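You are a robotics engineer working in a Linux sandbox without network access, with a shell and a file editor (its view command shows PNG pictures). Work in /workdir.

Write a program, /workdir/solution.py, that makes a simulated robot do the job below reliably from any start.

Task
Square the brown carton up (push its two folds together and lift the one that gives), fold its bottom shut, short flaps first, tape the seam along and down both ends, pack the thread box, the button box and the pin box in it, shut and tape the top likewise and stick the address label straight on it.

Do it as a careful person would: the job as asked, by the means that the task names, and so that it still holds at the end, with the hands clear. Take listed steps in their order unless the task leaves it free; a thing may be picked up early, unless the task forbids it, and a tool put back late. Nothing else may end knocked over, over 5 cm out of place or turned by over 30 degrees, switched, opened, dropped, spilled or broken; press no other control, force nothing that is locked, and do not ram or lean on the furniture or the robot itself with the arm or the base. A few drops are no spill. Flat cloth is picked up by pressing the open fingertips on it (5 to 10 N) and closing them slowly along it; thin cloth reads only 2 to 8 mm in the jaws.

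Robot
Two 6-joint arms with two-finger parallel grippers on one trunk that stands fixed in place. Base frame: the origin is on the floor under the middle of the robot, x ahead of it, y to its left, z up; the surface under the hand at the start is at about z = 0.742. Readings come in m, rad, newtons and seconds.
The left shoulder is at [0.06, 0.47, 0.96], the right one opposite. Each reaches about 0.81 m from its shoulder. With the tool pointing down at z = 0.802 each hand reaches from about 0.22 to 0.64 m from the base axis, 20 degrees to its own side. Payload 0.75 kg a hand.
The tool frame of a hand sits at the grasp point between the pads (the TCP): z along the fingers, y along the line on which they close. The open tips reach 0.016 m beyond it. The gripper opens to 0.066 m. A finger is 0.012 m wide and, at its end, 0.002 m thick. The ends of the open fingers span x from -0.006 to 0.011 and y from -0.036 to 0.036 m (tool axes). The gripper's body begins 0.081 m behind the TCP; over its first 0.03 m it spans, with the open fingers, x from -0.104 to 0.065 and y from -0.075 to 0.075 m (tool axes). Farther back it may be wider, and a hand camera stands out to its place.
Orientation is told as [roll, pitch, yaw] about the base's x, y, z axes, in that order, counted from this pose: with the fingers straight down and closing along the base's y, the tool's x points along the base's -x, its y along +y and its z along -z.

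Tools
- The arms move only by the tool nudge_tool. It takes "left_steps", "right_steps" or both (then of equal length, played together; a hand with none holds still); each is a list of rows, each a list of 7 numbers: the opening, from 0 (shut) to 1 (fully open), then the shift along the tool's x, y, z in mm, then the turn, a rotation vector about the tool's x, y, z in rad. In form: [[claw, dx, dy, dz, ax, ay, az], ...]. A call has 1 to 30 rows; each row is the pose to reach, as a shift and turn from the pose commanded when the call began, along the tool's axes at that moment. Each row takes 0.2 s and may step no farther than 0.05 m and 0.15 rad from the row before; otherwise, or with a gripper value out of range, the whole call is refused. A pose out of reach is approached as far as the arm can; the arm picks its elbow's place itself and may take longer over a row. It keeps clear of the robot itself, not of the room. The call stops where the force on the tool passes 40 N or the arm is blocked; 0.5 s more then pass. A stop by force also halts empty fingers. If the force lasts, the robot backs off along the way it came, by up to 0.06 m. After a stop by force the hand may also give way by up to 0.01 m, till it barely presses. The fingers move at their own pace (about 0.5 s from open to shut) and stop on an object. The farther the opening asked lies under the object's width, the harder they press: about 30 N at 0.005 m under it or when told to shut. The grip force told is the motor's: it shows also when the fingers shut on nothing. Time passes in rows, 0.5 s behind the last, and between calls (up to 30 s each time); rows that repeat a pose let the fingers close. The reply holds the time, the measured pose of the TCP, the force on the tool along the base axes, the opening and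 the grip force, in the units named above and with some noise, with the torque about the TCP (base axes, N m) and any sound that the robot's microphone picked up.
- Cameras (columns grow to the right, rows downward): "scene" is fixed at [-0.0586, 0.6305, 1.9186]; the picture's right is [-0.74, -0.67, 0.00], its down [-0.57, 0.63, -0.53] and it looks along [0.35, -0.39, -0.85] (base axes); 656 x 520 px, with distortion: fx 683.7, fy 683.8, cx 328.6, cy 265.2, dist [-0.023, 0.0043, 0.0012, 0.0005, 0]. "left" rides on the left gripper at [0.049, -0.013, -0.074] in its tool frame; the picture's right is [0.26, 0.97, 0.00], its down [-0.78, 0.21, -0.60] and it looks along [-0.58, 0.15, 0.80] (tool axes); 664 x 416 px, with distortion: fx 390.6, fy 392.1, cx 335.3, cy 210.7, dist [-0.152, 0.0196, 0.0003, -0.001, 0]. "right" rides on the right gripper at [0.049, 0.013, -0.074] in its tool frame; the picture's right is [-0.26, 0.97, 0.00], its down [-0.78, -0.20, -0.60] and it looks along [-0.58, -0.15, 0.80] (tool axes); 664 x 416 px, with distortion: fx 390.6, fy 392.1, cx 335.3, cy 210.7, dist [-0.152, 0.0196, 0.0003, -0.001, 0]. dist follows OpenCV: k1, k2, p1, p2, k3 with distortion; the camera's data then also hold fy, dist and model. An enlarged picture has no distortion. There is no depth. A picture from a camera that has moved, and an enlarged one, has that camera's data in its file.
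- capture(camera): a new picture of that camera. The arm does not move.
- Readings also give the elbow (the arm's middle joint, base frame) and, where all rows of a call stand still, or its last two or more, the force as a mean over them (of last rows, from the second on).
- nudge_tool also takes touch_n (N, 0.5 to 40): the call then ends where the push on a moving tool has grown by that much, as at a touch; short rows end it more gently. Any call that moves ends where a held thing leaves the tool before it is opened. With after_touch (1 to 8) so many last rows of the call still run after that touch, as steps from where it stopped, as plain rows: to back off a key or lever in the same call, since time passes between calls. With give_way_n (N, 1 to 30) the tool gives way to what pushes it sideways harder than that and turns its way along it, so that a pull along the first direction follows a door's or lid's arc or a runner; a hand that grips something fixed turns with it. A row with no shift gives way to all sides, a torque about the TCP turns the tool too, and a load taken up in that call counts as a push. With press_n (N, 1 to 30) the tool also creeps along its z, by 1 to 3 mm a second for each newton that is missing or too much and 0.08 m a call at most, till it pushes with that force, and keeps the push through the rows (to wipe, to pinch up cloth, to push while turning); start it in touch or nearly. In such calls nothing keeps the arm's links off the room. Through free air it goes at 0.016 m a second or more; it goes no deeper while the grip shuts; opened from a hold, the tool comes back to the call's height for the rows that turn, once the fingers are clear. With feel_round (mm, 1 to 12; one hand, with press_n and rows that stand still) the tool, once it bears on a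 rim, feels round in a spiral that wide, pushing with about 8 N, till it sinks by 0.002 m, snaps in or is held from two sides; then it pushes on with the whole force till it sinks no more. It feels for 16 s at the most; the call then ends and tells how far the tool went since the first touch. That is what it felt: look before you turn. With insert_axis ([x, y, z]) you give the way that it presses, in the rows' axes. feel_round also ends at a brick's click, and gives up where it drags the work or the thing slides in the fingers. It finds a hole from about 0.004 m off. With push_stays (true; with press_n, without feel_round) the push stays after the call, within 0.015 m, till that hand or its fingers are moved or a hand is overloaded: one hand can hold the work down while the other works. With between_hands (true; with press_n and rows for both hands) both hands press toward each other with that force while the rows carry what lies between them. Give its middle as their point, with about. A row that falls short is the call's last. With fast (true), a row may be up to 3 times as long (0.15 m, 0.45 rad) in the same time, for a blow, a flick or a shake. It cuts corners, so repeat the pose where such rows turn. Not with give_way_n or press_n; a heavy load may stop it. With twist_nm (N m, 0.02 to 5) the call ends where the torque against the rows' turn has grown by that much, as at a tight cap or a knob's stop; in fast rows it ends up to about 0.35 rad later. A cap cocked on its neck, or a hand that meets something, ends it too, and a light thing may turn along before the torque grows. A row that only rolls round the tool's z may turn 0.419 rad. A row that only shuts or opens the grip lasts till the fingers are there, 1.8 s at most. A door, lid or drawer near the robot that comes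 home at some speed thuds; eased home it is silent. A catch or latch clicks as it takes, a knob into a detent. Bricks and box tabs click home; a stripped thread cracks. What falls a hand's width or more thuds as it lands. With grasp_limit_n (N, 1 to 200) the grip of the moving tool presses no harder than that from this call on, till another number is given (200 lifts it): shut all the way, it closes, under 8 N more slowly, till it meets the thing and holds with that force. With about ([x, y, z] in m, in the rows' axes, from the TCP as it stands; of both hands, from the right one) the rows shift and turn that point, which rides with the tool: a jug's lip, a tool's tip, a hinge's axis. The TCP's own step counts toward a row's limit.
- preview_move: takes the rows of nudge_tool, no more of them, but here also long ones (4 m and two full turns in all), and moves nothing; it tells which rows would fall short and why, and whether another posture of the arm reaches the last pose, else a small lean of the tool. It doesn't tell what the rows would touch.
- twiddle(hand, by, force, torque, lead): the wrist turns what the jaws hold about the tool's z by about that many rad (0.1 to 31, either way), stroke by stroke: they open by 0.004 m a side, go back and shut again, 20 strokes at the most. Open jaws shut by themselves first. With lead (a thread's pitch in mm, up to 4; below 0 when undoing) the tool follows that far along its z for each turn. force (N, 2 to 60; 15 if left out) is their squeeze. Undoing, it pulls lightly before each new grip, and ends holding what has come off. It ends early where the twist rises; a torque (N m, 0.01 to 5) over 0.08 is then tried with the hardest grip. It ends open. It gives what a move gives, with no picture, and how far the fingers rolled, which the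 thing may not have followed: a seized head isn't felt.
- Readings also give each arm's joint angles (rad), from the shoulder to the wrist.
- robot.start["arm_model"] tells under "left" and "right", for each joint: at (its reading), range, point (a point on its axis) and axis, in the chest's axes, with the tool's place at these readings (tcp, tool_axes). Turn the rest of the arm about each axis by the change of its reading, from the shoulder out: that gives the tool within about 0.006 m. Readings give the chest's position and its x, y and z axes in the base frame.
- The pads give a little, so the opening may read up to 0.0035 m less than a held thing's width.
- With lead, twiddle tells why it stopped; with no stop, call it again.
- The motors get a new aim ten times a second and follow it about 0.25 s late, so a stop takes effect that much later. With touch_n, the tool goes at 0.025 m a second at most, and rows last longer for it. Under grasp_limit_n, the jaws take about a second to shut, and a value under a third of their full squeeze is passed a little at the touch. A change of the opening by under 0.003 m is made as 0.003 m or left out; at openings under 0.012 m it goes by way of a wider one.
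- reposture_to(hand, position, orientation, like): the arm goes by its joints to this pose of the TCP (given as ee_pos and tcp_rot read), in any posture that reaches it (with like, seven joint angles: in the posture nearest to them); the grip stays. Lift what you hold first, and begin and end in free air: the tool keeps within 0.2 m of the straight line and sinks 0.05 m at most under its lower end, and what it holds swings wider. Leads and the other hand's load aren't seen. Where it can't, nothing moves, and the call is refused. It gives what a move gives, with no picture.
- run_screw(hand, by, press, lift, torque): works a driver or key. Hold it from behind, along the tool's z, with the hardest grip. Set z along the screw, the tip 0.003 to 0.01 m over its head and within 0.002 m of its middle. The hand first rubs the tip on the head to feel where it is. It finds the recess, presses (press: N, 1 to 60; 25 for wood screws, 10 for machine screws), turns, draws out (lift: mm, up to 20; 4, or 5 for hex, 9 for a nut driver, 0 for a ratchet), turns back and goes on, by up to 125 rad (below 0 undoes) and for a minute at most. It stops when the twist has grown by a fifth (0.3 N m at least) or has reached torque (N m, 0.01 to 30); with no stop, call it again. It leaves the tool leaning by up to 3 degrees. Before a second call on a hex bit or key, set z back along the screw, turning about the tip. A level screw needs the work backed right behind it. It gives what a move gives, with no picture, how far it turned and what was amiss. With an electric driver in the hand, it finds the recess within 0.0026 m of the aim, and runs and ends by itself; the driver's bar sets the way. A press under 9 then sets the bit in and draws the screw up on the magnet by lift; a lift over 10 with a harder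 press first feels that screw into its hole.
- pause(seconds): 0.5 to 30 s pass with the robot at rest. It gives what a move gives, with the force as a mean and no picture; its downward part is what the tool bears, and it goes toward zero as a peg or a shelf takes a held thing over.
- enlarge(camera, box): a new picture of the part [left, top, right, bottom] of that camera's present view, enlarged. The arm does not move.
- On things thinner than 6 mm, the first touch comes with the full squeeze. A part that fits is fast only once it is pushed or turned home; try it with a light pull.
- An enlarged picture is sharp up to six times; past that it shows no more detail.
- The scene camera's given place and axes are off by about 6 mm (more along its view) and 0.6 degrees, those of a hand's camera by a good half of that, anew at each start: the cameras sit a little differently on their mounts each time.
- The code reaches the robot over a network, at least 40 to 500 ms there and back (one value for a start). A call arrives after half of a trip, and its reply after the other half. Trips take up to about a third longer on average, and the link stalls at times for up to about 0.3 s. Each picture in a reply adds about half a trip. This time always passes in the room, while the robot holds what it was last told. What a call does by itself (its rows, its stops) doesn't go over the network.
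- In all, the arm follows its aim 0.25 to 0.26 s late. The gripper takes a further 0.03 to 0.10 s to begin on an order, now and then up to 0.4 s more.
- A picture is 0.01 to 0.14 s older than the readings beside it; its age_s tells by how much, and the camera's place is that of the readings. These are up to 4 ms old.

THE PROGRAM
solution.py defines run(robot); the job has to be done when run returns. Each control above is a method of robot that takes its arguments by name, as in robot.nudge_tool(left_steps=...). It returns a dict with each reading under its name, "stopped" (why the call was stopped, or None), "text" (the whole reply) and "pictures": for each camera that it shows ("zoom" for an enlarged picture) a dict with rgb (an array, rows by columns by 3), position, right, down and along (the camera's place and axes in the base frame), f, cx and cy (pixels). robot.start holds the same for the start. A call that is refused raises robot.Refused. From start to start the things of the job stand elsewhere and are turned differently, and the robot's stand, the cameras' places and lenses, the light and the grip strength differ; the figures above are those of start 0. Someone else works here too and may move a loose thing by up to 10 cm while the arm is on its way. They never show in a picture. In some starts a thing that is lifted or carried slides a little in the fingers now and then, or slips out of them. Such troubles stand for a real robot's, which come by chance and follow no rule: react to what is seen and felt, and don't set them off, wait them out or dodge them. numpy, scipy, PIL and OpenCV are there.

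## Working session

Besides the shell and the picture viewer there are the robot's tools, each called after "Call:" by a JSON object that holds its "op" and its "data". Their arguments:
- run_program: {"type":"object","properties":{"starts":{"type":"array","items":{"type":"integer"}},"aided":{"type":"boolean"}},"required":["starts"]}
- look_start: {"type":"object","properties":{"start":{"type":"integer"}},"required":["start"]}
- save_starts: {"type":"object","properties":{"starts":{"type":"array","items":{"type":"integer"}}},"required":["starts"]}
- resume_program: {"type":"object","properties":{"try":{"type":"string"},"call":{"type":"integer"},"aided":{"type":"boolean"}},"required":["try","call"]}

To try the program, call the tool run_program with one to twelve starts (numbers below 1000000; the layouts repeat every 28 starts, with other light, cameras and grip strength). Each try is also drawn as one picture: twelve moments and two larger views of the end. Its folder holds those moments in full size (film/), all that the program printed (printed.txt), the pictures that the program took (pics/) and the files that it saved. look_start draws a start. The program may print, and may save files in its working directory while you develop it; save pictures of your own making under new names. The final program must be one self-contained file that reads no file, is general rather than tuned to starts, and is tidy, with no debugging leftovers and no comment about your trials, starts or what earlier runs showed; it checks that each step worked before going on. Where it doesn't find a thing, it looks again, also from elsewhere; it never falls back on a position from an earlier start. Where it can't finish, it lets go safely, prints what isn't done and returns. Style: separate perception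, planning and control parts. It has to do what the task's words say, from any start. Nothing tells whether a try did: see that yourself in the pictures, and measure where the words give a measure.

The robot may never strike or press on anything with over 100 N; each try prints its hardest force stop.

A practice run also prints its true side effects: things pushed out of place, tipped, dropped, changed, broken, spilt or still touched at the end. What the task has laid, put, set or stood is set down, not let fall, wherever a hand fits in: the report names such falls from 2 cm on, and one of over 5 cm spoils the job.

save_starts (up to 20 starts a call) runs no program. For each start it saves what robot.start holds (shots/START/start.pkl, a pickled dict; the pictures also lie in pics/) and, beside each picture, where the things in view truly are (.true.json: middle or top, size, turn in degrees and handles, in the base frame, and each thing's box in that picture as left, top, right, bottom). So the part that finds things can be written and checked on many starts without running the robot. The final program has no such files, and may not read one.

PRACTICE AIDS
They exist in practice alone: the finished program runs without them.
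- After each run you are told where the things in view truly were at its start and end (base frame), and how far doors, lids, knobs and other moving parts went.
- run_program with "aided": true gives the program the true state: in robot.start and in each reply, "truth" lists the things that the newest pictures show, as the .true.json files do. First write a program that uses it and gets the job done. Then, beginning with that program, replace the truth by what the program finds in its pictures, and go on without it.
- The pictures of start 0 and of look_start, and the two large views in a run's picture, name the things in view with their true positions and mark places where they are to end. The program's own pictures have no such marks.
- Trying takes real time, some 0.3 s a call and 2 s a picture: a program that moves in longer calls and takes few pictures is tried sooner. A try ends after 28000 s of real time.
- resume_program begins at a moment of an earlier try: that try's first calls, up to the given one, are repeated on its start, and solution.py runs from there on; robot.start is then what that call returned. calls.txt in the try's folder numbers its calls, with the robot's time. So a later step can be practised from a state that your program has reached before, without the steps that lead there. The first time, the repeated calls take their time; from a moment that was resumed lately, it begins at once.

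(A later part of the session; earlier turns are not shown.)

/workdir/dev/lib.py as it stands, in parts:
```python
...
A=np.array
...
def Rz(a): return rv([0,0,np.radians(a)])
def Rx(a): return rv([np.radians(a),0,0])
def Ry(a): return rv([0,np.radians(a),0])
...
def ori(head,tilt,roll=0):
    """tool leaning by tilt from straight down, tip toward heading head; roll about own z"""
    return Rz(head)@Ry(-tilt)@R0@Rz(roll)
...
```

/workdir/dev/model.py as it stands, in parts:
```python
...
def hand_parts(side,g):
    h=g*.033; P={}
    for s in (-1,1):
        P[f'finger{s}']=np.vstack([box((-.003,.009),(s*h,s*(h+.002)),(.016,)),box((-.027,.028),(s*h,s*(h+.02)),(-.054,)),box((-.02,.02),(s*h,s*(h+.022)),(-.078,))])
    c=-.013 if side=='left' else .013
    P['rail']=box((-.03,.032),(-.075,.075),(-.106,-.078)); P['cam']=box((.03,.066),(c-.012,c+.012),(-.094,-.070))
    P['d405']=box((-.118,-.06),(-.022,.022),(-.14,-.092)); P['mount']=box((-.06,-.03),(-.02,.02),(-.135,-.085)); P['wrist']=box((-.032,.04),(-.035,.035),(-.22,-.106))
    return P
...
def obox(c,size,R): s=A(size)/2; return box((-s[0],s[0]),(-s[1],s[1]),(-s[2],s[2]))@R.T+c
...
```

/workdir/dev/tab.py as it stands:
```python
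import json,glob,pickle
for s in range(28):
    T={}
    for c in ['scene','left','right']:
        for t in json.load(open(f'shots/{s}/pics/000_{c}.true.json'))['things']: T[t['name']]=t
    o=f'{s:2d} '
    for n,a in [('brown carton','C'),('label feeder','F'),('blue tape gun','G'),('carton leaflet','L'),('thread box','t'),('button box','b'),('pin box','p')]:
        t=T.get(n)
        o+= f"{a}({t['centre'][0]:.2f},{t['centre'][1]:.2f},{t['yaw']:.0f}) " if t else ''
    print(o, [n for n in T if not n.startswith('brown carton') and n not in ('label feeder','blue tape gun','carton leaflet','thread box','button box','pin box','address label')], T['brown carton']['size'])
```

```bash
cd /workdir; cat dev/steps.py
```

```text
from plan import *
def st(b,tag,pic=False,rad=.17):
    b.zoom(A([.43,0,.88]),rad) if pic else b.cap(); b.show(tag); b.angles(); note(b)
FAKE=os.getcwd()=='/tmp/fake'
def frame(b):
    if FAKE and 'C' in b.mem: return b.mem['C']
    return carton(b)
def stand_up(b,C,yaw):
    a,u,v,th,_=tube(b); note(b)
    if FAKE: a,u,v,th=A([.4647,.18,.7454]),-Y,X,83
    roof=a+.05*u+.14*wall(u,th); R=zy(v,Z); G=tip(roof-.033*v,R)
    route(b,'left',G-.11*v,R,.5); b.settle('left')
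    b.go(left=(G,R),v=.02); b.go(left=(G,R,0),hold=3); b.go(left=(G+.07*Z,R),v=.02)
    u=Rz(yaw)[:,0]; v=np.cross(Z,u); R2=zy(-Z,v); G2=tip(C+.07*v-.033*u+.151*Z,R2)
    P=lerp((G+.07*Z,R),(G2+.025*Z,R2),2); b.go(left=[(P[0][0]+.03*Z,P[0][1]),P[1]]); b.settle('left')
    b.go(left=(G2+.005*Z,R2),v=.01)
    b.go(left=(None,None,.4),hold=3); b.go(left=[(G2+.04*Z,rv(-.25*v)@R2),(G2+.11*Z,rv(-.5*v)@R2)])
    b.mem['C']=(C+.167*Z,u,v)
def short_flaps(b,end='bottom'):
    C,u,v=frame(b); N={'left':u,'right':-u}; LEAN={'left':0,'right':-11}
    SK=[f'brown carton {h} {end} flap' for h in SH]
    def at(h,ang,r,tilt,g,F=0):
        t=np.radians(ang); n=N[h]
        return (*padpose(h,C-.1017*n-.004*Z+.02*v,n,ang,r,tilt,g,LEAN[h]),F*(np.cos(t)*n-np.sin(t)*Z))
    def both(L,**k):
        W={h:[at(h,*a) for a in L] for h in SH}; check(b,str(L[-1]),SK,**W); b.go(**W,**k)
    for h in SH: route(b,h,*at(h,-12,.088,22,.7)[:3])
    b.settle('left','right'); both([(-16,.055,22,.7)]); st(b,'ready')
    both([(0,.053,22,.7),(20,.053,22,.7,3),(45,.052,22,.7,4)],v=.01); st(b,'45')
    both([(70,.05,22,.5,4),(90,.046,22,.2,4),(115,.042,20,0,5),(135,.04,15,0,5),(160,.036,12,0,6)],v=.01); b.call('pause',seconds=15); st(b,'deep',1)
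    both([(135,.04,15,0,3),(110,.04,20,0,0),(80,.04,22,0),(45,.06,22,0),(20,.11,22,0)]); st(b,'back',1)
def long_flaps(b,end='bottom'):
    C,u,v=frame(b); N={'left':-v,'right':v}; LEAN={'left':-22,'right':0}
    SK=[f'brown carton {h} {end} flap' for h in ('front','back','left','right')]
    def at(h,ang,r,tilt,g,F=0):
        t=np.radians(ang); n=N[h]
        return (*padpose(h,C-.0717*n,n,ang,r,tilt,g,LEAN[h]),F*(np.cos(t)*n-np.sin(t)*Z))
    def both(L,**k):
        W={h:[at(h,*a) for a in L] for h in SH}; check(b,str(L[-1]),SK,**W); b.go(**W,**k)
    for h in SH: route(b,h,*at(h,-10,.095,30,.7)[:3])
    b.settle('left','right'); both([(-16,.052,30,.7)]); st(b,'ready')
    both([(0,.05,30,.7),(25,.05,30,.7,4)],v=.01); st(b,'25',1); both([(45,.05,35,.5,5)],v=.01); st(b,'45')
    both([(70,.048,38,.3,5),(92,.045,38,.1,6)],v=.01); b.call('pause',seconds=12); st(b,'90',1)
    both([(70,.048,38,.1,2),(40,.05,35,.1,0),(10,.08,35,.1)]); st(b,'back',1)
GR=A([[.753,.049,.6562],[.0721,-.9974,-.0082],[.654,.0535,-.7546]]); GR=rv(lg(GR)); GP=A([.1635,.0568,.1197])
GUNBALLS=A([[0,0,0,.03],[-.009,.025,0,.03],[-.05,.02,0,.035],[-.104,.058,0,.062],[-.18,.035,0,.03],[-.27,.033,0,.022]])
def gun_at(b,P,w,beta): R=gunR(w,beta)@b.mem['gR'].T; return P-R@b.mem['gp'],R
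def hold_gun(b,gR,gp):
    b.mem['gR'],b.mem['gp']=gR,gp; b.mem['atright']=gp; b.mem['upright']=(gR[:,2],-.25); LOAD['right']=(.45,gp+gR@[-.11,.05,0]); b.mem['heldright']=np.c_[gp+GUNBALLS[:,:3]@gR.T,GUNBALLS[:,3]]
def gun_state(b,tag,learn=False):
    b.cap(); T=b.truth(); t=T.get('blue tape gun'); b.show(tag,'right'); p,R=b.pose('right'); b.angles()
    if t and not FAKE:
        P,Q=gun_pose(t,R@b.mem['gR']); C,u,v=b.mem['C']
        log('      roller uvz',(A([u,v,Z])@(P-C)*1000).round(),'inhand',np.degrees(lg(b.mem['gR'].T@R.T@Q)).round(0),'axis',np.degrees(A([u,Z])@Q[:,2]).round(),'beta',np.degrees(np.arctan2(-Q[2,0],Q[:,0]@u)).round(),[(k,x['centre'],x.get('size')) for k,x in T.items() if 'tape' in k and 'gun' not in k])
        if learn: hold_gun(b,R.T@Q,R.T@(P-p))
def take_gun(b,G,yaw):
    R=ori(yaw,24,180); P=G+Rz(yaw)@[-.052,-.0175,0]; P[2]=.762
    route(b,'right',P+.07*Z,R,.6); b.go(right=(P+.02*Z,R)); b.settle('right'); b.go(right=(P,R),v=.01); b.go(right=(None,None,0),hold=4); b.mem['gunhome']=(P,R)
    LOAD['right']=(.45,A([.05,0,.03])); b.by('right',.15*Z,v=.005); hold_gun(b,GR,GP-.01*GR[:,0]); b.mem['boxes'].pop('blue tape gun',0)
def hold_both(b,s=-.04,F=9):
    C,u,v=b.mem['C']; R=ori(head(u),45,0); P=tip(C+s*u+.003*Z,R)
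    route(b,'left',P+.06*Z,R,1.); b.settle('left'); b.go(left=[(P+.03*Z,R,1,0*Z),(P,R,1,-5*Z),(P,R,1,-F*Z)],v=.01)
def put_gun(b):
    P,R=b.mem['gunhome']; route(b,'right',P+.15*Z,R); b.mem['atright']=np.zeros(3); b.go(right=(P+.11*Z,R),v=.01); b.go(right=(P,R),v=.005); LOAD['right']=(0,np.zeros(3)); b.mem.pop('atright'); b.mem.pop('heldright'); b.mem.pop('upright')
    b.go(right=(P,R,.6),hold=3); b.go(right=(P+.08*Z,R)); b.cap(); note(b)
def vpose(h,H,phi,th,opt,g=.7,F=0,out=0):
    """open jaws round a vertical edge; phi: heading of the diagonal from left to right, th: turn about it"""
    d=Rz(phi)[:,0]; n=d if h=='left' else -d; Q=rv(np.radians(th)*d)
    roll,t0,t1,off=opt; c=np.cos(np.radians(th)); R=Rz(off)@Q@ori(head(n),90-(90-(t0 if c>0 else t1))*c,roll)
    return tip(H-n*(.1265-.033*g+out),R),R,g,F*n
def flip_path(H0,phi0,H1,phi1,sgn,rolls,F=8):
    K=[(H0+(0,0,z),phi0,0) for z in (0,.02,.04,.06)]
    top=.742+.185
    for t in np.linspace(0,1,19)[1:]:
        H=H0+(H1-H0)*t; H[2]=np.interp(t,[0,.15,.5,.75,1],[H0[2]+.06,top,top,top-.02,H1[2]+.07]); K.append((H,phi0+(phi1-phi0)*t,sgn*180*t))
    K+=[(H1+(0,0,z),phi1,sgn*180) for z in (.045,.02,0)]
    return {h:[vpose(h,H,p,t,rolls[h],F=F) for H,p,t in K] for h in SH}
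```

```bash
cd /workdir; cat dev/plan.py dev/model.py
```

```text
from lib import *
def _rot(axis,a):
    c,s=np.cos(a),np.sin(a); M=np.zeros((len(a),3,3)); i,j=(axis+1)%3,(axis+2)%3
    M[:,axis,axis]=1; M[:,i,i]=M[:,j,j]=c; M[:,j,i]=s; M[:,i,j]=-s; return M
def hand_balls(side,g):
    h=.033*g; B=[]
    for s in (-1,1): B+=[(.003,s*(h+.001),.011,.006),(.002,s*(h+.003),-.002,.010),(.002,s*(h+.005),-.018,.014),(.001,s*(h+.008),-.038,.02),(0,s*(h+.008),-.06,.024)]
    B+=[(x,y,-.093,.019) for x in (-.016,.017) for y in (-.062,-.031,0,.031,.062)]
    B+=[(.05,-.013 if side=='left' else .013,-.082,.019),(-.096,0,-.116,.031),(-.056,0,-.11,.025)]+[(0,0,z,.042) for z in (-.135,-.168,-.2)]
    return A(B)
def balls(side,Q,g,extra=None):
    Q=np.atleast_2d(Q); S=SH[side]; Ra=_rot(2,Q[:,0]); E=S+.3058*(Ra@_rot(1,Q[:,1]+.196))[:,:,2]; F=Ra@_rot(1,Q[:,1]+Q[:,2]); W=E+.3*F[:,:,2]
    R=F@_rot(2,Q[:,3])@_rot(1,Q[:,4])@_rot(2,Q[:,5]); P=W+.2*R[:,:,2]; H=hand_balls(side,g)
    if extra is not None: H=np.vstack([H,extra])
    t=np.linspace(0,.85,7)[None,:,None]
    return np.concatenate([P[:,None]+np.einsum('nij,kj->nki',R,H[:,:3]),E[:,None]+t*(W-E)[:,None]],1),np.r_[H[:,3],np.full(7,.036)]
def gaps(C,r,boxes):
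    out={}
    for k,(c,half,R) in boxes.items():
        d=np.abs((C-c)@R)-half; out[k]=(np.linalg.norm(np.maximum(d,0),axis=-1)+np.minimum(d.max(-1),0)-r).min(-1)
    return out
FIXED={'table':(A([.7,0,.542]),A([.5,1.2,.2]),np.eye(3)),'stand':(A([-.03,0,.63]),A([.2,.7,.195]),np.eye(3))}
def room(b,skip=()):
    B=dict(FIXED); B.update(b.mem.get('boxes',{})); return {k:v for k,v in B.items() if k not in skip}
def note(b):
    """truth -> boxes"""
    B=b.mem.setdefault('boxes',{'poster':(A([.9,0,.9]),A([.15,.3,.16]),np.eye(3))}); T=b.truth(); pts=[]
    for n,t in T.items():
        if n in('thread box','button box','pin box','label feeder','blue tape gun') and 'size' in t: B[n]=(A(t['centre']),A(t['size'])/2+(.02,.02,0 ) * A(n=='label feeder'),Rz(t['yaw']))
        if 'carton' in n and 'pivot' in t:
            c,p,ax=A(t['centre']),A(t['pivot']),unit(t['axis']); d=c-p; d-=ax*(d@ax); L=np.linalg.norm(d); d/=L
            w=.048 if 'wall' in n else .1 if ('front' in n or 'back' in n) else .068
            B[n]=(c,A([L,w,.002]),np.column_stack([d,ax,np.cross(d,ax)]))
    if 'brown carton' in T:
        t=T['brown carton']; u=Rz(t['yaw'])[:,0]; f=T.get('brown carton front top flap') or T.get('brown carton front bottom flap')
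        if f: d=A(f['pivot'])-t['centre']; d=unit(d-u*(d@u)); B['brown carton front wall']=(A(t['centre']),A([.1,.048,.002]),np.column_stack([u,d,np.cross(u,d)]))
    return B
def other(h): return 'left' if h=='right' else 'right'
def clear(b,h,Q,g,boxes,extra=None,oq=None,name=False):
    C,r=balls(h,Q,g,extra); G=gaps(C,r,boxes); o=other(h); C2,r2=balls(o,b.q(o) if oq is None else oq,b.grip[o],b.mem.get('held'+o))
    G['arm']=(np.linalg.norm(C[:,:,None]-C2[:,None],axis=-1)-r[:,None]-r2).min((1,2))
    if name: return sorted((int(1000*v.min()),k.replace('brown carton ','')) for k,v in G.items())[:3]
    return np.min(list(G.values()),0)
QLO=LO+.08; QHI=HI-.06; QLO[4]=.2; QLO[0],QHI[0]=-1.9,1.9; QLO[2]=.3
def ikp(h,p,R):
    q=ik(h,p,R,A([0,0,0,0,1.,0]))
    if q is None: return None
    if q[4]<0: q[3:]=q[3]+np.pi,-q[4],q[5]+np.pi
    q[3:]=(q[3:]+np.pi)%(2*np.pi)-np.pi; return q
WQ=A([.5,.5,.4,.2,.25,.12])
def route(b,h,p,R,g=None,skip=(),room_m=.025,seed=0):
    g=b.grip[h] if g is None else g; gg=max(g,b.grip[h]); B=room(b,skip); ex=b.mem.get('held'+h)
    q0=ik(h,*b.aim[h],b.q(h)); q1=ikp(h,p,R)
    if q1 is None or (q1<LO).any() or (q1>HI).any(): raise RuntimeError(f'{h} goal unreachable {p} {q1}')
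    c0,c1=clear(b,h,A([q0,q1]),gg,B,ex); rng=np.random.default_rng(seed); up=b.mem.get('up'+h)
    dist=lambda a,c: np.linalg.norm((a-c)*WQ,axis=-1)
    def free(a,c):
        Q=np.linspace(a,c,int(dist(a,c)/.012)+2)
        need=np.minimum(room_m,np.minimum(c0-.002+.15*dist(Q,q0),c1-.002+.15*dist(Q,q1))); return (clear(b,h,Q,gg,B,ex)>=need).all() and (up is None or min((fk(h,x)[1]@up[0])[2] for x in Q[::3])>up[1])
    path=[q0,q1]
    if not free(q0,q1):
        trees=[([q0],[-1]),([q1],[-1])]; path=None
        for it in range(3000):
            (N,par),(M,pm)=trees[it%2],trees[1-it%2]
            x=np.clip(q0+(q1-q0)*rng.random()+rng.normal(size=6)*(.06+it/4000)/WQ,QLO,QHI); i=dist(A(N),x).argmin(); x=N[i]+(x-N[i])*min(1,.12/dist(x,N[i]))
            if not free(N[i],x): continue
            N.append(x); par.append(i); j=dist(A(M),x).argmin()
            if free(x,M[j]):
                def back(N,par,i): return [] if i<0 else back(N,par,par[i])+[N[i]]
                path=back(N,par,len(N)-1)+back(M,pm,j)[::-1]; path=path[::-1] if it%2 else path; break
        if path is None: raise RuntimeError(f'{h} no route {c0} {c1} {clear(b,h,A([q0]),gg,B,ex,name=True)} {clear(b,h,A([q1]),gg,B,ex,name=True)}')
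        for it in range(40):
            i,j=np.sort(rng.integers(0,len(path)-1,2))
            if i==j: continue
            x=path[i]+(path[i+1]-path[i])*rng.random()*(it%2); y=path[j+1]+(path[j]-path[j+1])*rng.random()*(it%2)
            if free(x,y): path=path[:i+1]+[x,y]*(it%2)+path[j+1:]
    Q=[x for a,c in zip(path,path[1:]) for x in np.linspace(a,c,int(max(dist(a,c)/.03,np.abs(a-c).max()/.12))+2)[1:]]
    return b.go(**{h:[(*fk(h,x),g) for x in Q]},v=.04,w=.14)
def check(b,tag,skip=(),**W):
    """log joint margins and clearances of pose lists"""
    Q={}
    for h,L in W.items():
        q=ikp(h,*L[0][:2]); Q[h]=[]
        for x in L:
            q=ik(h,*x[:2],q) if q is not None else None
            if q is None: log('   check',tag,h,'UNREACHABLE',x[0]); return
            Q[h].append(q)
        Q[h]=A(Q[h])
    for h,L in W.items():
        g=L[-1][2] if len(L[-1])>2 and L[-1][2] is not None else b.grip[h]
        log('   check',tag,h,'margin',min((Q[h]-LO).min(),(HI-Q[h]).min()).round(2),'pitch',np.abs(Q[h][:,4]).min().round(2),clear(b,h,Q[h],g,room(b,skip),b.mem.get('held'+h),Q.get(other(h)),name=True))
def carton(b):
    """truth of the standing carton: centre at hinge height of the upper flaps, u, v(=Z x u), which flaps are up"""
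    b.cap(); note(b); T=b.truth(); W=[A(T[k]['centre']) for k in ('brown carton','brown carton back wall')]
    C=(W[0]+W[1])/2; u=Rz((T['brown carton']['yaw']+100)%180-100)[:,0]; return C+.048*Z,u,np.cross(Z,u)
def head(n): return np.degrees(np.arctan2(n[1],n[0]))
def within(h,T,R,off=(0,0,.016),reach=.583):
    """leans R about the tool point off, which is at T, till the wrist is in reach"""
    for i in range(60):
        a=-R@(A(off)+[0,0,.2]); w=T+a-SH[h]
        if np.linalg.norm(w)<=reach: break
        R=rv(unit(np.cross(w,a))*.015)@R
    return R
def padpose(h,H,n,ang,r,tilt,g,lean=0,off=.002,roll=None):
    """outer fingertip on a flap hinged at H, folding toward n"""
    t=np.radians(ang); R=rv(np.radians(lean)*n)@ori(head(n),tilt,roll or (-90 if h=='left' else 90)); o=A([.003,-.033*g*np.sign(R[:,1]@n),.016])
    T=H+r*(np.sin(t)*n+np.cos(t)*Z)+off*(-np.cos(t)*n+np.sin(t)*Z); R=within(h,T,R,o)
    return T-R@o,R,g
CAM={'left':(A([.049,-.013,-.074]),np.column_stack([[.26,.97,0],[-.78,.21,-.6],[-.58,.15,.8]])),'right':(A([.049,.013,-.074]),np.column_stack([[-.26,.97,0],[-.78,-.2,-.6],[-.58,-.15,.8]]))}
def view(b,h,T,d,dist=.25,g=None):
    """brings the hand camera to look at T roughly along d"""
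    rng=np.random.default_rng(0); o,M=CAM[h]; M=rv(lg(M)); q0=b.q(h); Q=[]; cost=[]
    for i in range(400):
        n=rng.normal(size=3)*.2; a=unit(unit(d)+n); Rc=zy(a,rng.normal(size=3)); R=Rc@M.T; k=rng.uniform(.8,1.4); q=ikp(h,T-a*dist*k-R@o,R)
        if q is not None and (q>QLO).all() and (q<QHI).all(): Q.append(q); cost.append(np.linalg.norm((q-q0)*WQ)*.5+np.linalg.norm(a-unit(d))*2+abs(k-1))
    c=A(cost)+9*(clear(b,h,A(Q),b.grip[h] if g is None else g,room(b),b.mem.get('held'+h))<.03)
    route(b,h,*fk(h,Q[c.argmin()]),g); return b.cap(h)
from lib import *
from scipy.spatial import ConvexHull
import cv2, itertools
def box(x,y,z): return A(list(itertools.product(x,y,z)),float)
def hand_parts(side,g):
    h=g*.033; P={}
    for s in (-1,1):
        P[f'finger{s}']=np.vstack([box((-.003,.009),(s*h,s*(h+.002)),(.016,)),box((-.027,.028),(s*h,s*(h+.02)),(-.054,)),box((-.02,.02),(s*h,s*(h+.022)),(-.078,))])
    c=-.013 if side=='left' else .013
    P['rail']=box((-.03,.032),(-.075,.075),(-.106,-.078)); P['cam']=box((.03,.066),(c-.012,c+.012),(-.094,-.070))
    P['d405']=box((-.118,-.06),(-.022,.022),(-.14,-.092)); P['mount']=box((-.06,-.03),(-.02,.02),(-.135,-.085)); P['wrist']=box((-.032,.04),(-.035,.035),(-.22,-.106))
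    return P
def arm_parts(side,p,R,g):
    P={side[0]+':'+k:v@R.T+p for k,v in hand_parts(side,g).items()}
    q=ik(side,p,R)
    if q is not None:
        Ra=rv([0,0,q[0]]); U=Ra@rv([0,q[1]+.196,0]); F=Ra@rv([0,q[1]+q[2],0]); E=SH[side]+.3058*U[:,2]
        P[side[0]+':upper']=box((-.025,.025),(-.03,.03),(0,.3))@U.T+SH[side]
        P[side[0]+':fore']=box((-.025,.025),(-.025,.025),(-.02,.2))@F.T+E; P[side[0]+':fore2']=box((-.035,.035),(-.035,.035),(.2,.32))@F.T+E
    return P
def obox(c,size,R): s=A(size)/2; return box((-s[0],s[0]),(-s[1],s[1]),(-s[2],s[2]))@R.T+c
_F={}
def sep(a,b):
    """lower bound of distance (negative: overlap) between convex point sets, by separating axes"""
    def axes(v):
        H=ConvexHull(v); n=np.unique(np.round(H.equations[:,:3],3),axis=0); return n
    na,nb=axes(a),axes(b); N=np.vstack([na,nb,np.cross(na[:,None],nb[None]).reshape(-1,3),a.mean(0)-b.mean(0)])
    L=np.linalg.norm(N,axis=1); N=N[L>1e-3]/L[L>1e-3,None]; pa,pb=a@N.T,b@N.T
    return max((pa.min(0)-pb.max(0)).max(),(pb.min(0)-pa.max(0)).max())
def clash(P,Q,lim=.01):
    o=[]
    for k,a in P.items():
        for m,b in Q.items():
            if ((a.min(0)-b.max(0)>lim)|(b.min(0)-a.max(0)>lim)).any(): continue
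            d=sep(a,b)
            if d<lim: o.append((k,m,int(round(d*1000))))
    return o
def draw(P,views=((-90,0),(0,0),(0,90)),c=(.42,0,.88),half=.33,px=460):
    """views: (heading of sight, pitch down)"""
    out=[]
    for hd,pt in views:
        V=Rz(hd)@Ry(pt); al,ri,up=V[:,0],-V[:,1],V[:,2]; im=np.full((px,px,3),235,np.uint8); zb=np.full((px,px),9.); yy,xx=np.mgrid[:px,:px]
        for k,v in P.items():
            col=A({'l':(200,110,90),'r':(90,110,200),'c':(90,150,200),'g':(40,140,240)}.get(k[0],(140,150,140)) if k[1]==':' else (140,150,140))
            H=ConvexHull(v); w=np.c_[(v-c)@ri/half*px/2+px/2,-(v-c)@up/half*px/2+px/2,(v-c)@al]
            for s,e in zip(H.simplices,H.equations):
                if e[:3]@al>-1e-3: continue
                m=np.zeros((px,px),np.uint8); cv2.fillConvexPoly(m,np.int32(w[s,:2].round()),1); m=m>0
                try: co=np.linalg.solve(np.c_[w[s,:2],np.ones(3)],w[s,2])
                except Exception: continue
                z=np.clip(co[0]*xx+co[1]*yy+co[2],w[s,2].min(),w[s,2].max()); m&=z<zb; zb[m]=z[m]; im[m]=np.clip(col*(.75+.35*e[:3]@unit([-.5,.3,.8])),0,255)
        out.append(im)
    return np.hstack(out)
```

View /workdir/start0/pics/000_scene.png

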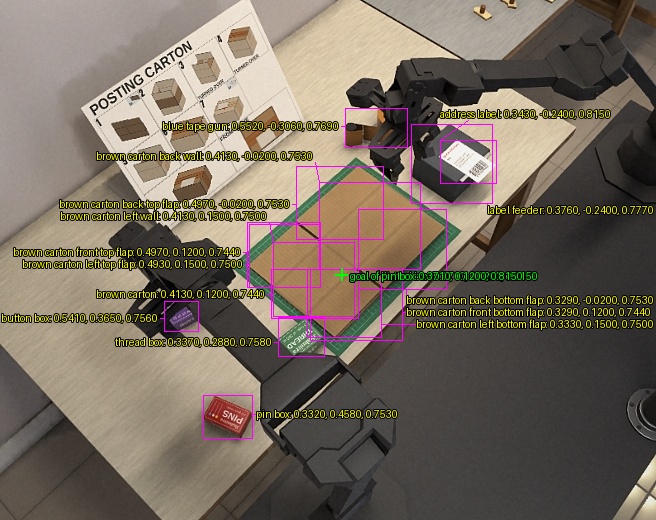

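```bash
cd /workdir; python dev/tab.py; cat solution.py; cat dev/fake.py; ls runs/048_start15 runs/048_start15/pics | head -50; cat dev/L dev/V dev/T
```

```text
 0 C(0.41,0.12,-90) F(0.38,-0.24,-90) G(0.55,-0.31,93) t(0.34,0.29,83) b(0.54,0.36,-105) p(0.33,0.46,19)  [] [0.2, 0.096, 0.004]
 1 C(0.38,0.12,-104) F(0.38,-0.21,-103) G(0.56,-0.27,83) t(0.33,0.54,128) b(0.42,0.38,-155) p(0.55,0.36,-104)  [] [0.2, 0.096, 0.004]
 2 C(0.42,0.04,-80) F(0.35,-0.29,-110) G(0.59,-0.37,73) t(0.34,0.32,-84) b(0.55,0.29,119) p(0.45,0.33,-145)  [] [0.2, 0.096, 0.004]
 3 C(0.39,0.11,-76) F(0.35,-0.25,-89) G(0.55,-0.36,97) t(0.34,0.30,171) b(0.58,0.30,-103) p(0.36,0.40,62)  [] [0.2, 0.096, 0.004]
 4 C(0.47,0.04,-82) t(0.49,0.40,72) b(0.47,0.24,97) p(0.61,0.31,127)  [] [0.2, 0.096, 0.004]
 5 C(0.47,0.10,-90) F(0.38,-0.27,-70) t(0.36,0.42,-123) b(0.52,0.37,-177) p(0.36,0.30,126)  [] [0.2, 0.096, 0.004]
 6 C(0.41,0.17,-90) F(0.38,-0.19,-90) t(0.37,0.40,104) b(0.54,0.32,-49) p(0.31,0.53,-128)  [] [0.2, 0.096, 0.004]
 7 C(0.47,0.11,-94) F(0.49,-0.24,-69) t(0.41,0.34,65) b(0.62,0.41,104) p(0.52,0.32,-51)  [] [0.2, 0.096, 0.004]
 8 C(0.50,0.09,-96) F(0.44,-0.27,-83) t(0.40,0.34,79) b(0.62,0.38,168) p(0.56,0.30,-179)  [] [0.2, 0.096, 0.004]
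 9 C(0.41,0.12,-90) t(0.35,0.34,-160) b(0.54,0.32,105) p(0.45,0.44,-121)  [] [0.2, 0.096, 0.004]
10 C(0.37,0.14,-18) F(0.34,-0.23,-88) t(0.39,0.38,1) b(0.54,0.38,-103) p(0.30,0.49,-93)  [] [0.2, 0.096, 0.004]
11 C(0.42,0.10,-102) F(0.35,-0.26,-114) t(0.33,0.37,-145) b(0.55,0.34,-131) p(0.44,0.34,-115)  [] [0.2, 0.096, 0.004]
12 C(0.30,0.06,-84) F(0.34,-0.33,-87) L(0.73,0.05,-78) t(0.39,0.27,-172) b(0.34,0.38,145) p(0.51,0.28,97)  [] [0.2, 0.096, 0.004]
13 C(0.40,0.15,2) F(0.37,-0.21,-117) t(0.38,0.37,-45) b(0.61,0.35,-111) p(0.41,0.52,100)  [] [0.2, 0.096, 0.004]
14 C(0.43,0.20,-111) F(0.34,-0.17,-89) t(0.33,0.44,5) b(0.52,0.50,72) p(0.42,0.56,-161)  [] [0.2, 0.096, 0.004]
15 C(0.46,0.07,-90) F(0.39,-0.33,-98) t(0.41,0.30,-29) b(0.64,0.26,-46) p(0.38,0.45,-121)  [] [0.2, 0.096, 0.004]
16 C(0.43,0.17,-93) F(0.38,-0.20,-96) t(0.30,0.38,69) b(0.30,0.49,-89) p(0.43,0.39,-114)  [] [0.2, 0.096, 0.004]
17 C(0.42,0.21,-97) F(0.35,-0.19,-106) G(0.61,-0.23,107) t(0.35,0.42,0) b(0.46,0.40,-73) p(0.42,0.55,112)  [] [0.2, 0.096, 0.004]
18 C(0.42,0.08,-54) F(0.34,-0.28,-78) t(0.51,0.44,28) b(0.38,0.29,-117) p(0.38,0.43,41)  [] [0.2, 0.096, 0.004]
19 C(0.39,0.09,-95) t(0.51,0.37,-41) b(0.34,0.32,-120) p(0.31,0.44,114)  [] [0.2, 0.096, 0.004]
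20 C(0.43,0.07,-111) F(0.36,-0.25,-119) L(0.77,0.18,-94) t(0.41,0.32,95) b(0.53,0.34,-68) p(0.46,0.45,63)  [] [0.2, 0.096, 0.004]
21 C(0.46,0.11,-89) t(0.60,0.34,9) b(0.49,0.41,-100) p(0.42,0.32,-156)  [] [0.2, 0.096, 0.004]
22 C(0.39,0.09,-84) F(0.36,-0.29,-104) G(0.56,-0.31,95) t(0.33,0.35,-16) b(0.61,0.26,-163) p(0.46,0.35,-94)  [] [0.2, 0.096, 0.004]
23 C(0.41,0.07,-90) F(0.38,-0.29,-90) G(0.55,-0.36,93) t(0.34,0.25,-3) b(0.47,0.34,122) p(0.37,0.34,-129)  [] [0.2, 0.096, 0.004]
24 C(0.47,0.08,-95) F(0.45,-0.24,-86) t(0.46,0.34,-37) b(0.51,0.44,-15) p(0.68,0.29,172)  [] [0.2, 0.096, 0.004]
25 C(0.46,0.03,-95) F(0.40,-0.31,-74) t(0.39,0.35,-7) b(0.60,0.26,-153) p(0.47,0.25,-164)  [] [0.2, 0.096, 0.004]
26 C(0.44,0.05,-75) F(0.35,-0.31,-102) t(0.35,0.29,9) b(0.55,0.34,33) p(0.47,0.24,-168)  [] [0.2, 0.096, 0.004]
27 C(0.38,0.12,8) F(0.39,-0.25,-81) G(0.58,-0.29,103) t(0.44,0.40,-102) b(0.54,0.40,-161) p(0.29,0.45,-80)  [] [0.2, 0.096, 0.004]
import sys; sys.path.insert(0,'/workdir/dev')
from steps import *
def run(robot):
    b=Bot(robot,'/workdir/runs/047_start15/put.pkl'); C,u,v=b.mem['C']
    H0=C.copy(); H0[2]=.85; H1=A([.42,0,.806]); p0=head(u)-35; O={'left':(180,58,45,-15),'right':(180,45,45,0)}
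    def at(out,F=0): return {h:[vpose(h,H0,p0,0,O[h],F=F,out=out)] for h in SH}
    def S(tag,pic=1):
        b.zoom(C-.0*Z,.24) if pic else b.cap(); b.show(tag); b.angles(); T=b.truth(); log('    ',[(k[13:],t['centre']) for k,t in T.items() if 'bottom' in k][:2])
    for h in SH: route(b,h,*at(.045)[h][0][:3])
    b.go(**at(.012)); b.settle('left','right'); S('near',0); b.save('near')
    b.go(**at(0),v=.004); b.go(**at(0,9),hold=2); S('squeeze')
    W=flip_path(H0,p0,H1,-75,1,O,9); n=len(W['left'])
    for a,e in ((0,4),(4,9),(9,13),(13,17),(17,22),(22,n)):
        b.go(**{h:W[h][a:e] for h in SH},v=.012,w=.07); S(f'{e}')
    for F,out in ((0,0),(0,.05)): b.go(**{h:[vpose(h,H1,-75,180,O[h],F=F,out=out)] for h in SH},v=.01)
    S('free'); b.save('flipped')
"""dry run: python3 dev/fake.py START  (no physics but the table)"""
import sys,os,pickle,json,runpy
os.makedirs('/tmp/fake',exist_ok=True); os.chdir('/tmp/fake')
for f in ('log.txt','trace.pkl'):
    if os.path.exists(f): os.remove(f)
sys.path.insert(0,'/workdir/dev')
from lib import *
import lib
class Robot:
    class Refused(Exception): pass
    def __init__(s,n):
        s.start=pickle.load(open(f'/workdir/shots/{n}/start.pkl','rb')); s.T=json.load(open(f'/workdir/shots/{n}/pics/000_scene.true.json'))['things']
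        s.T+=[dict(name='blue tape gun',centre=[.583,-.398,.769],yaw=109.,tilt=0,size=[.3,.12,.054],handles=[[0.63,-0.481,0.769]])]*(n==15); s.start['truth']=s.T; s.r=dict(s.start); s.cmd={h:(A(s.r[h+'_ee_pos']),R0) for h in SH}
        s.q={h:ik(h,*s.cmd[h]) for h in SH}
    def _set(s,h,p,R,g=None):
        q=ik(h,p,R,s.q[h])
        if q is None: return
        s.q[h]=q; p,R=fk(h,q+grav(h,q)/KP); p[2]=max(p[2],.742-.016*R[2,2]); q=ik(h,p,R,q)
        if q is None: return
        s.r[h+'_ee_pos']=list(p); s.r[h+'_tcp_rot']=list(to_rpy(R)); s.r[h+'_joint angles']=list(np.insert(q*(A([-1,1,1,-1,1,-1]) if h=='left' else 1),2,0))
        if g is not None: s.r[h+'_grip_width']=.066*g
    def _out(s): return dict(s.r,text='',stopped=None,pictures={})
    def nudge_tool(s,left_steps=None,right_steps=None,**k):
        for h,rows in (('left',left_steps),('right',right_steps)):
            if rows:
                p,R=s.cmd[h]
                for w in rows: s.cmd[h]=(p+R@A(w[1:4])/1000,R@rv(w[4:])); s._set(h,*s.cmd[h],w[0])
        return s._out()
    def reposture_to(s,hand,position,orientation,**k):
        s.cmd[hand]=(A(position),from_rpy(orientation)); s.q[hand]=ik(hand,*s.cmd[hand]); s._set(hand,*s.cmd[hand]); return s._out()
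    def pause(s,**k): return s._out()
    def capture(s,camera): return dict(s._out(),pictures=s.start['pictures'])
    def enlarge(s,camera,box): return dict(s._out(),pictures={'zoom':s.start['pictures'][camera]})
_i=Bot.__init__
def _init(s,robot,state=None):
    _i(s,robot,state)
    if state:
        for h in SH: robot.cmd[h]=s.cmd[h]; robot.q[h]=ik(h,*s.aim[h]); robot._set(h,*s.cmd[h],s.grip[h])
        s.last=robot._out()
        fn=os.path.join(os.path.dirname(state),os.path.basename(state)[:-4]+'.truth')
        if os.path.exists(fn): robot.r['truth']=pickle.load(open(fn,'rb'))
Bot.__init__=_init
runpy.run_path('/workdir/solution.py')['run'](Robot(int(sys.argv[1]) if len(sys.argv)>1 else 15)); print('dry run ok')
runs/048_start15:
calls.txt
film
film.png
flipped.pkl
flipped.truth
log.txt
near.pkl
near.truth
pics
printed.txt
solution.py
trace.pkl

runs/048_start15/pics:
300_scene.json
300_scene.png
307_scene.json
307_scene.png
310_zoom.json
310_zoom.png
312_zoom.json
312_zoom.png
314_zoom.json
314_zoom.png
316_zoom.json
316_zoom.png
318_zoom.json
318_zoom.png
321_zoom.json
321_zoom.png
323_zoom.json
323_zoom.png
326_zoom.json
326_zoom.png
#!/bin/bash
R=$(ls -d /workdir/runs/* | tail -1); echo $R; cut -c1-${1:-260} $R/log.txt
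#!/bin/bash
# V cols scale [glob-suffix] : montage of last run's pictures
R=$(ls -d /workdir/runs/* | tail -1); python3 /workdir/dev/mont.py /workdir/view/a.png $1 $2 $(ls $R/pics/*.png | grep -v '/000_' | grep -E "${3:-.}" | tail -${4:-12})
#!/usr/bin/env python3
import pickle,sys,glob
h,a,b=sys.argv[1],int(sys.argv[2]),int(sys.argv[3]); f=open(sorted(glob.glob('/workdir/runs/*'))[-1]+'/trace.pkl','rb')
while True:
    try: n,k,c,r=pickle.load(f)
    except EOFError: break
    if a<=n<=b: print(n,len(k.get(h+'_steps',[])),r['time_s'],r[h+'_ee_pos'],r[h+'_tcp_rot'],r[h+'_contact_force'],r[h+'_grip_width'],r[h+'_finger_force'],[(t['centre'],t['yaw'],t['tilt']) for t in r.get('truth',[]) if len(sys.argv)>4 and sys.argv[4] in t['name']],r['stopped'] or '')
```

```bash
cd /workdir; cat > dev/packopt.py <<'E'
import sys,os; os.chdir('/tmp'); sys.path.insert(0,'/workdir/dev')
from model import *
from scipy.optimize import differential_evolution as de
def surf(V,d=.008):
    H=ConvexHull(V); P=[]
    for s in H.simplices:
        a,b,c=V[s]; n=int(max(np.linalg.norm(a-b),np.linalg.norm(a-c))/d)+1
        P+=[a+(b-a)*i/n+(c-a)*j/n for i in range(n+1) for j in range(n+1-i)]
    P=A(P); return P[np.unique((P/.005).round(),axis=0,return_index=True)[1]]
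def gap(P,spl=0):
    t=np.tan(np.radians(spl)); top=.84+.07*np.cos(np.radians(spl)); hz=np.clip(P[:,2],.84,top)-.84
    du=.0983-np.abs(P[:,0]); dv=.0683+hz*t-np.abs(P[:,1]); g=[]
    for d,tp in ((du,.91),(dv,top)):
        up=P[:,2]-tp; g.append(np.where(up>0,np.where(d>0,np.hypot(d,up),up),np.maximum(d,up)))
    return np.minimum(*g).min()
S={'thread':(.105,.052,.034),'button':(.082,.048,.032),'pin':(.072,.044,.026)}
def solve(name,u0,floor,fall,spl=0,e=.018,dp=.016):
    L,W,Hh=S[name]; HP=np.vstack([surf(v) for v in hand_parts('left',(W+.01)/.066).values()]); BP=surf(obox(np.zeros(3),S[name],np.eye(3)),.02)
    def build(x):
        th0,th1,side,yaw,v0,off=x
        Rg=ori(0,th0,0); tipb=A([off*(L/2-e),0,Hh/2-dp]); pg=tipb-.016*Rg[:,2]
        Q=Rz(90+yaw)@Rx(side)@Ry(-(th1-th0)); B=BP@Q.T; c=A([u0,v0,floor-B[:,2].min()]); f=c[2]-floor-Hh/2
        c[2]+=max(0,fall-f)*0
        return (HP@Rg.T+pg)@Q.T+c,B+c,f,Q@pg+c
    def cost(x):
        Hp,B,f,_=build(x); g=min(min(gap(Hp+[0,0,z],spl) for z in (0,.03)),gap(B,spl)+.003); return -g+3*max(0,f-fall)
    r=de(cost,[(-20,45),(-5,50),(-35,35),(-35,35),(-.03,.03),(-1,1)],seed=0,maxiter=50,popsize=8,polish=False)
    _,_,f,p=build(r.x); print(name,'u',u0,'floor',floor,'spl',spl,'gap %.0f fall %.0f'%(-r.fun*1000,f*1000),r.x.round(3),'tcp',p.round(3),flush=True)
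for a in (('thread',-.032,.749,.015),('thread',-.062,.749,.015),('button',.032,.749,.015),('button',.062,.749,.015),('pin',0,.749,.015),('pin',0,.783,.005),
          ('thread',-.032,.749,.003,30),('thread',-.062,.749,.012,30),('button',.032,.749,.003,30),('button',.062,.749,.012,30),('pin',0,.749,.003,30)): solve(*a)
E
time python dev/packopt.py
```

```text
thread u -0.032 floor 0.749 spl 0 gap 5 fall 15 [12.19  25.262  8.632  3.923  0.009  0.992] tcp [-0.03   0.036  0.804]
thread u -0.062 floor 0.749 spl 0 gap -2 fall 15 [20.714 29.079 19.4   11.041  0.009  0.846] tcp [-0.06   0.031  0.799]
button u 0.032 floor 0.749 spl 0 gap 4 fall 15 [ 6.923 25.405 -7.184 -2.93   0.022  0.999] tcp [0.03  0.037 0.802]
button u 0.062 floor 0.749 spl 0 gap -2 fall 15 [ 17.144  30.95  -16.111 -24.231   0.017   0.928] tcp [0.062 0.03  0.798]
pin u 0 floor 0.749 spl 0 gap 5 fall 15 [ 0.008 27.032 -0.097  0.179  0.028  0.997] tcp [-0.     0.039  0.797]
pin u 0 floor 0.783 spl 0 gap 9 fall 5 [13.955 19.944 -3.027 19.897  0.019  0.981] tcp [-0.005  0.03   0.815]
thread u -0.032 floor 0.749 spl 30 gap 7 fall 3 [24.42  24.392  7.591 34.125  0.004  0.746] tcp [-0.041  0.021  0.785]
thread u -0.062 floor 0.749 spl 30 gap 4 fall 12 [24.372 27.205 26.068  5.215  0.008  0.99 ] tcp [-0.057  0.036  0.793]
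button u 0.032 floor 0.749 spl 30 gap 7 fall 2 [ 22.621  22.721  -5.433 -34.019   0.016   0.842] tcp [0.038 0.028 0.782]
button u 0.062 floor 0.749 spl 30 gap 5 fall 12 [ 21.673  27.499 -22.713 -10.774   0.021   0.791] tcp [0.058 0.033 0.792]
pin u 0 floor 0.749 spl 30 gap 7 fall 3 [20.363 24.749  0.383  0.366  0.027  0.999] tcp [0.    0.039 0.778]
real	0m16.418s
user	0m13.944s
sys	0m0.184s
```

```bash
cd /workdir; python - <<'E'
s=open('dev/packopt.py').read()
s=s[:s.index('def gap')]+'''
def gap(P,spl):
    g=[]
    for i,w in enumerate((.0983,.0683)):
        a=np.radians(spl[i]); x=np.abs(P[:,i])-w; z=P[:,2]-.84; t=np.clip(x*np.sin(a)+z*np.cos(a),0,.07); d=np.hypot(x-t*np.sin(a),z-t*np.cos(a)); d=np.where(z<0,np.minimum(d,np.abs(x)),d)
        under=(x>np.maximum(z,0)*np.tan(a))&(z<.07*np.cos(a)); g.append(np.where(under,-np.minimum(d,.07*np.cos(a)-z),d))
    return np.minimum(*g).min()
S={'thread':(.105,.052,.034),'button':(.082,.048,.032),'pin':(.072,.044,.026)}
def solve(name,along,pos,floor,fall,spl,e=.018,dp=.014):
    L,W,Hh=S[name]; HP=np.vstack([surf(v) for v in hand_parts('left',(W+.01)/.066).values()]); BP=surf(obox(np.zeros(3),S[name],np.eye(3)),.02)
    def build(x):
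        th0,th1,side,yaw,free,off=x
        Rg=ori(0,th0,0); tipb=A([off*(L/2-e),0,Hh/2-dp]); pg=tipb-.016*Rg[:,2]
        Q=Rz(along+yaw)@Rx(side)@Ry(-(th1-th0)); B=BP@Q.T; c=A([*(free if a is None else a for a in pos),floor-B[:,2].min()]); f=c[2]-floor-Hh/2
        return (HP@Rg.T+pg)@Q.T+c,B+c,f,Q@pg+c
    def cost(x):
        Hp,B,f,_=build(x); g=min(min(gap(Hp+[0,0,z],spl) for z in (0,.03)),gap(B,spl)+.003); return -g+3*max(0,f-fall)
    r=de(cost,[(-20,45),(-5,50),(-35,35),(-10,10),(-.05,.05),(-1,1)],seed=0,maxiter=50,popsize=8,polish=False)
    _,_,f,p=build(r.x); print(name,along,pos,'floor',floor,'spl',spl,'gap %.0f fall %.0f'%(-r.fun*1000,f*1000),r.x.round(2),'tcp',p.round(3),flush=True)
for spl in ((0,0),(0,30),(0,45),(30,30),(45,45)):
  for fall in (.004,.017):
    solve('thread',90,(-.032,None),.749,fall,spl); solve('thread',90,(-.06,None),.749,fall,spl); solve('thread',0,(None,.032),.749,fall,spl)
'''
open('dev/packopt.py','w').write(s)
E
time python dev/packopt.py
```

```text
thread 90 (-0.032, None) floor 0.749 spl (0, 0) gap -1 fall 4 [25.03 27.26  4.44  1.96  0.02  0.76] tcp [-0.031  0.037  0.788]
thread 90 (-0.06, None) floor 0.749 spl (0, 0) gap -13 fall 6 [27.92 27.89 15.33  9.61  0.02  0.39] tcp [-0.057  0.027  0.789]
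thread 0 (None, 0.032) floor 0.749 spl (0, 0) gap -11 fall 5 [34.89 34.91 11.76  9.44  0.05 -0.61] tcp [0.02  0.024 0.787]
thread 90 (-0.032, None) floor 0.749 spl (0, 0) gap 7 fall 17 [ 6.4  21.92  8.61  3.2   0.01  0.99] tcp [-0.029  0.034  0.81 ]
thread 90 (-0.06, None) floor 0.749 spl (0, 0) gap 2 fall 17 [16.96 27.86 20.18  9.47  0.01  0.97] tcp [-0.056  0.031  0.805]
thread 0 (None, 0.032) floor 0.749 spl (0, 0) gap -8 fall 7 [ 8.15  8.36 16.8   2.39 -0.02  0.29] tcp [-0.015  0.027  0.791]
thread 90 (-0.032, None) floor 0.749 spl (0, 30) gap 7 fall 4 [23.11 23.13  9.61  4.31  0.01  0.9 ] tcp [-0.031  0.034  0.788]
thread 90 (-0.06, None) floor 0.749 spl (0, 30) gap -10 fall 8 [23.61 23.65 21.05  9.24  0.01  0.62] tcp [-0.056  0.026  0.791]
thread 0 (None, 0.032) floor 0.749 spl (0, 30) gap 3 fall 4 [ 6.47  6.49  9.71  8.95  0.02 -1.  ] tcp [-0.019  0.023  0.789]
thread 90 (-0.032, None) floor 0.749 spl (0, 30) gap 16 fall 17 [ 3.87 16.65 13.84  1.04 -0.    1.  ] tcp [-0.026  0.028  0.808]
thread 90 (-0.06, None) floor 0.749 spl (0, 30) gap 9 fall 17 [14.93 24.   26.02  3.94  0.01  0.99] tcp [-0.052  0.034  0.804]
thread 0 (None, 0.032) floor 0.749 spl (0, 30) gap 7 fall 16 [21.95 10.24 15.94  0.05  0.03 -0.98] tcp [-0.01   0.025  0.807]
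thread 90 (-0.032, None) floor 0.749 spl (0, 45) gap 9 fall 5 [17.3  17.32 12.35  3.58  0.    0.88] tcp [-0.03   0.03   0.789]
thread 90 (-0.06, None) floor 0.749 spl (0, 45) gap -8 fall 9 [15.99 15.99 22.55  5.61  0.01  0.41] tcp [-0.054  0.02   0.792]
thread 0 (None, 0.032) floor 0.749 spl (0, 45) gap 3 fall 4 [12.6  12.45  9.02  8.72  0.02 -0.97] tcp [-0.013  0.024  0.788]
thread 90 (-0.032, None) floor 0.749 spl (0, 45) gap 17 fall 13 [ 7.09 14.25 15.93  0.06  0.    0.99] tcp [-0.026  0.03   0.801]
thread 90 (-0.06, None) floor 0.749 spl (0, 45) gap 10 fall 17 [11.64 19.6  29.91  4.    0.    0.97] tcp [-0.051  0.032  0.803]
thread 0 (None, 0.032) floor 0.749 spl (0, 45) gap 7 fall 16 [27.79 16.23 16.35 -0.12  0.04 -0.97] tcp [-0.001  0.025  0.806]
thread 90 (-0.032, None) floor 0.749 spl (30, 30) gap 11 fall 4 [19.38 21.5   4.54  9.88  0.    1.  ] tcp [-0.035  0.032  0.789]
thread 90 (-0.06, None) floor 0.749 spl (30, 30) gap 1 fall 4 [17.17 17.16 10.16  9.53  0.01  0.21] tcp [-0.057  0.016  0.788]
thread 0 (None, 0.032) floor 0.749 spl (30, 30) gap 3 fall 4 [13.67 13.69  9.33  7.25  0.03 -0.99] tcp [-0.004  0.024  0.788]
thread 90 (-0.032, None) floor 0.749 spl (30, 30) gap 16 fall 12 [ 5.18 16.38  4.72  0.02 -0.    0.99] tcp [-0.03   0.029  0.803]
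thread 90 (-0.06, None) floor 0.749 spl (30, 30) gap 9 fall 17 [12.55 21.89 24.02  2.33  0.    1.  ] tcp [-0.052  0.031  0.804]
thread 0 (None, 0.032) floor 0.749 spl (30, 30) gap 7 fall 16 [ 8.08 -2.72 17.3  -0.71  0.   -0.98] tcp [-0.029  0.025  0.806]
thread 90 (-0.032, None) floor 0.749 spl (45, 45) gap 16 fall 4 [13.29 15.28  4.75  4.98  0.    0.99] tcp [-0.033  0.03   0.789]
thread 90 (-0.06, None) floor 0.749 spl (45, 45) gap 2 fall 4 [ 1.72  1.88  8.67  9.23  0.01 -0.81] tcp [-0.053 -0.015  0.789]
thread 0 (None, 0.032) floor 0.749 spl (45, 45) gap 3 fall 4 [13.   12.86  9.17  8.62  0.04 -0.97] tcp [0.004 0.024 0.788]
thread 90 (-0.032, None) floor 0.749 spl (45, 45) gap 17 fall 7 [ 8.24 13.28  4.45  0.17 -0.    0.95] tcp [-0.03   0.029  0.794]
thread 90 (-0.06, None) floor 0.749 spl (45, 45) gap 10 fall 17 [12.06 19.67 30.15  3.81  0.    0.97] tcp [-0.051  0.031  0.802]
thread 0 (None, 0.032) floor 0.749 spl (45, 45) gap 7 fall 17 [-6.71  4.14 18.77  1.4  -0.03  1.  ] tcp [-0.002  0.025  0.807]
real	0m47.239s
user	0m44.863s
sys	0m0.105s
```

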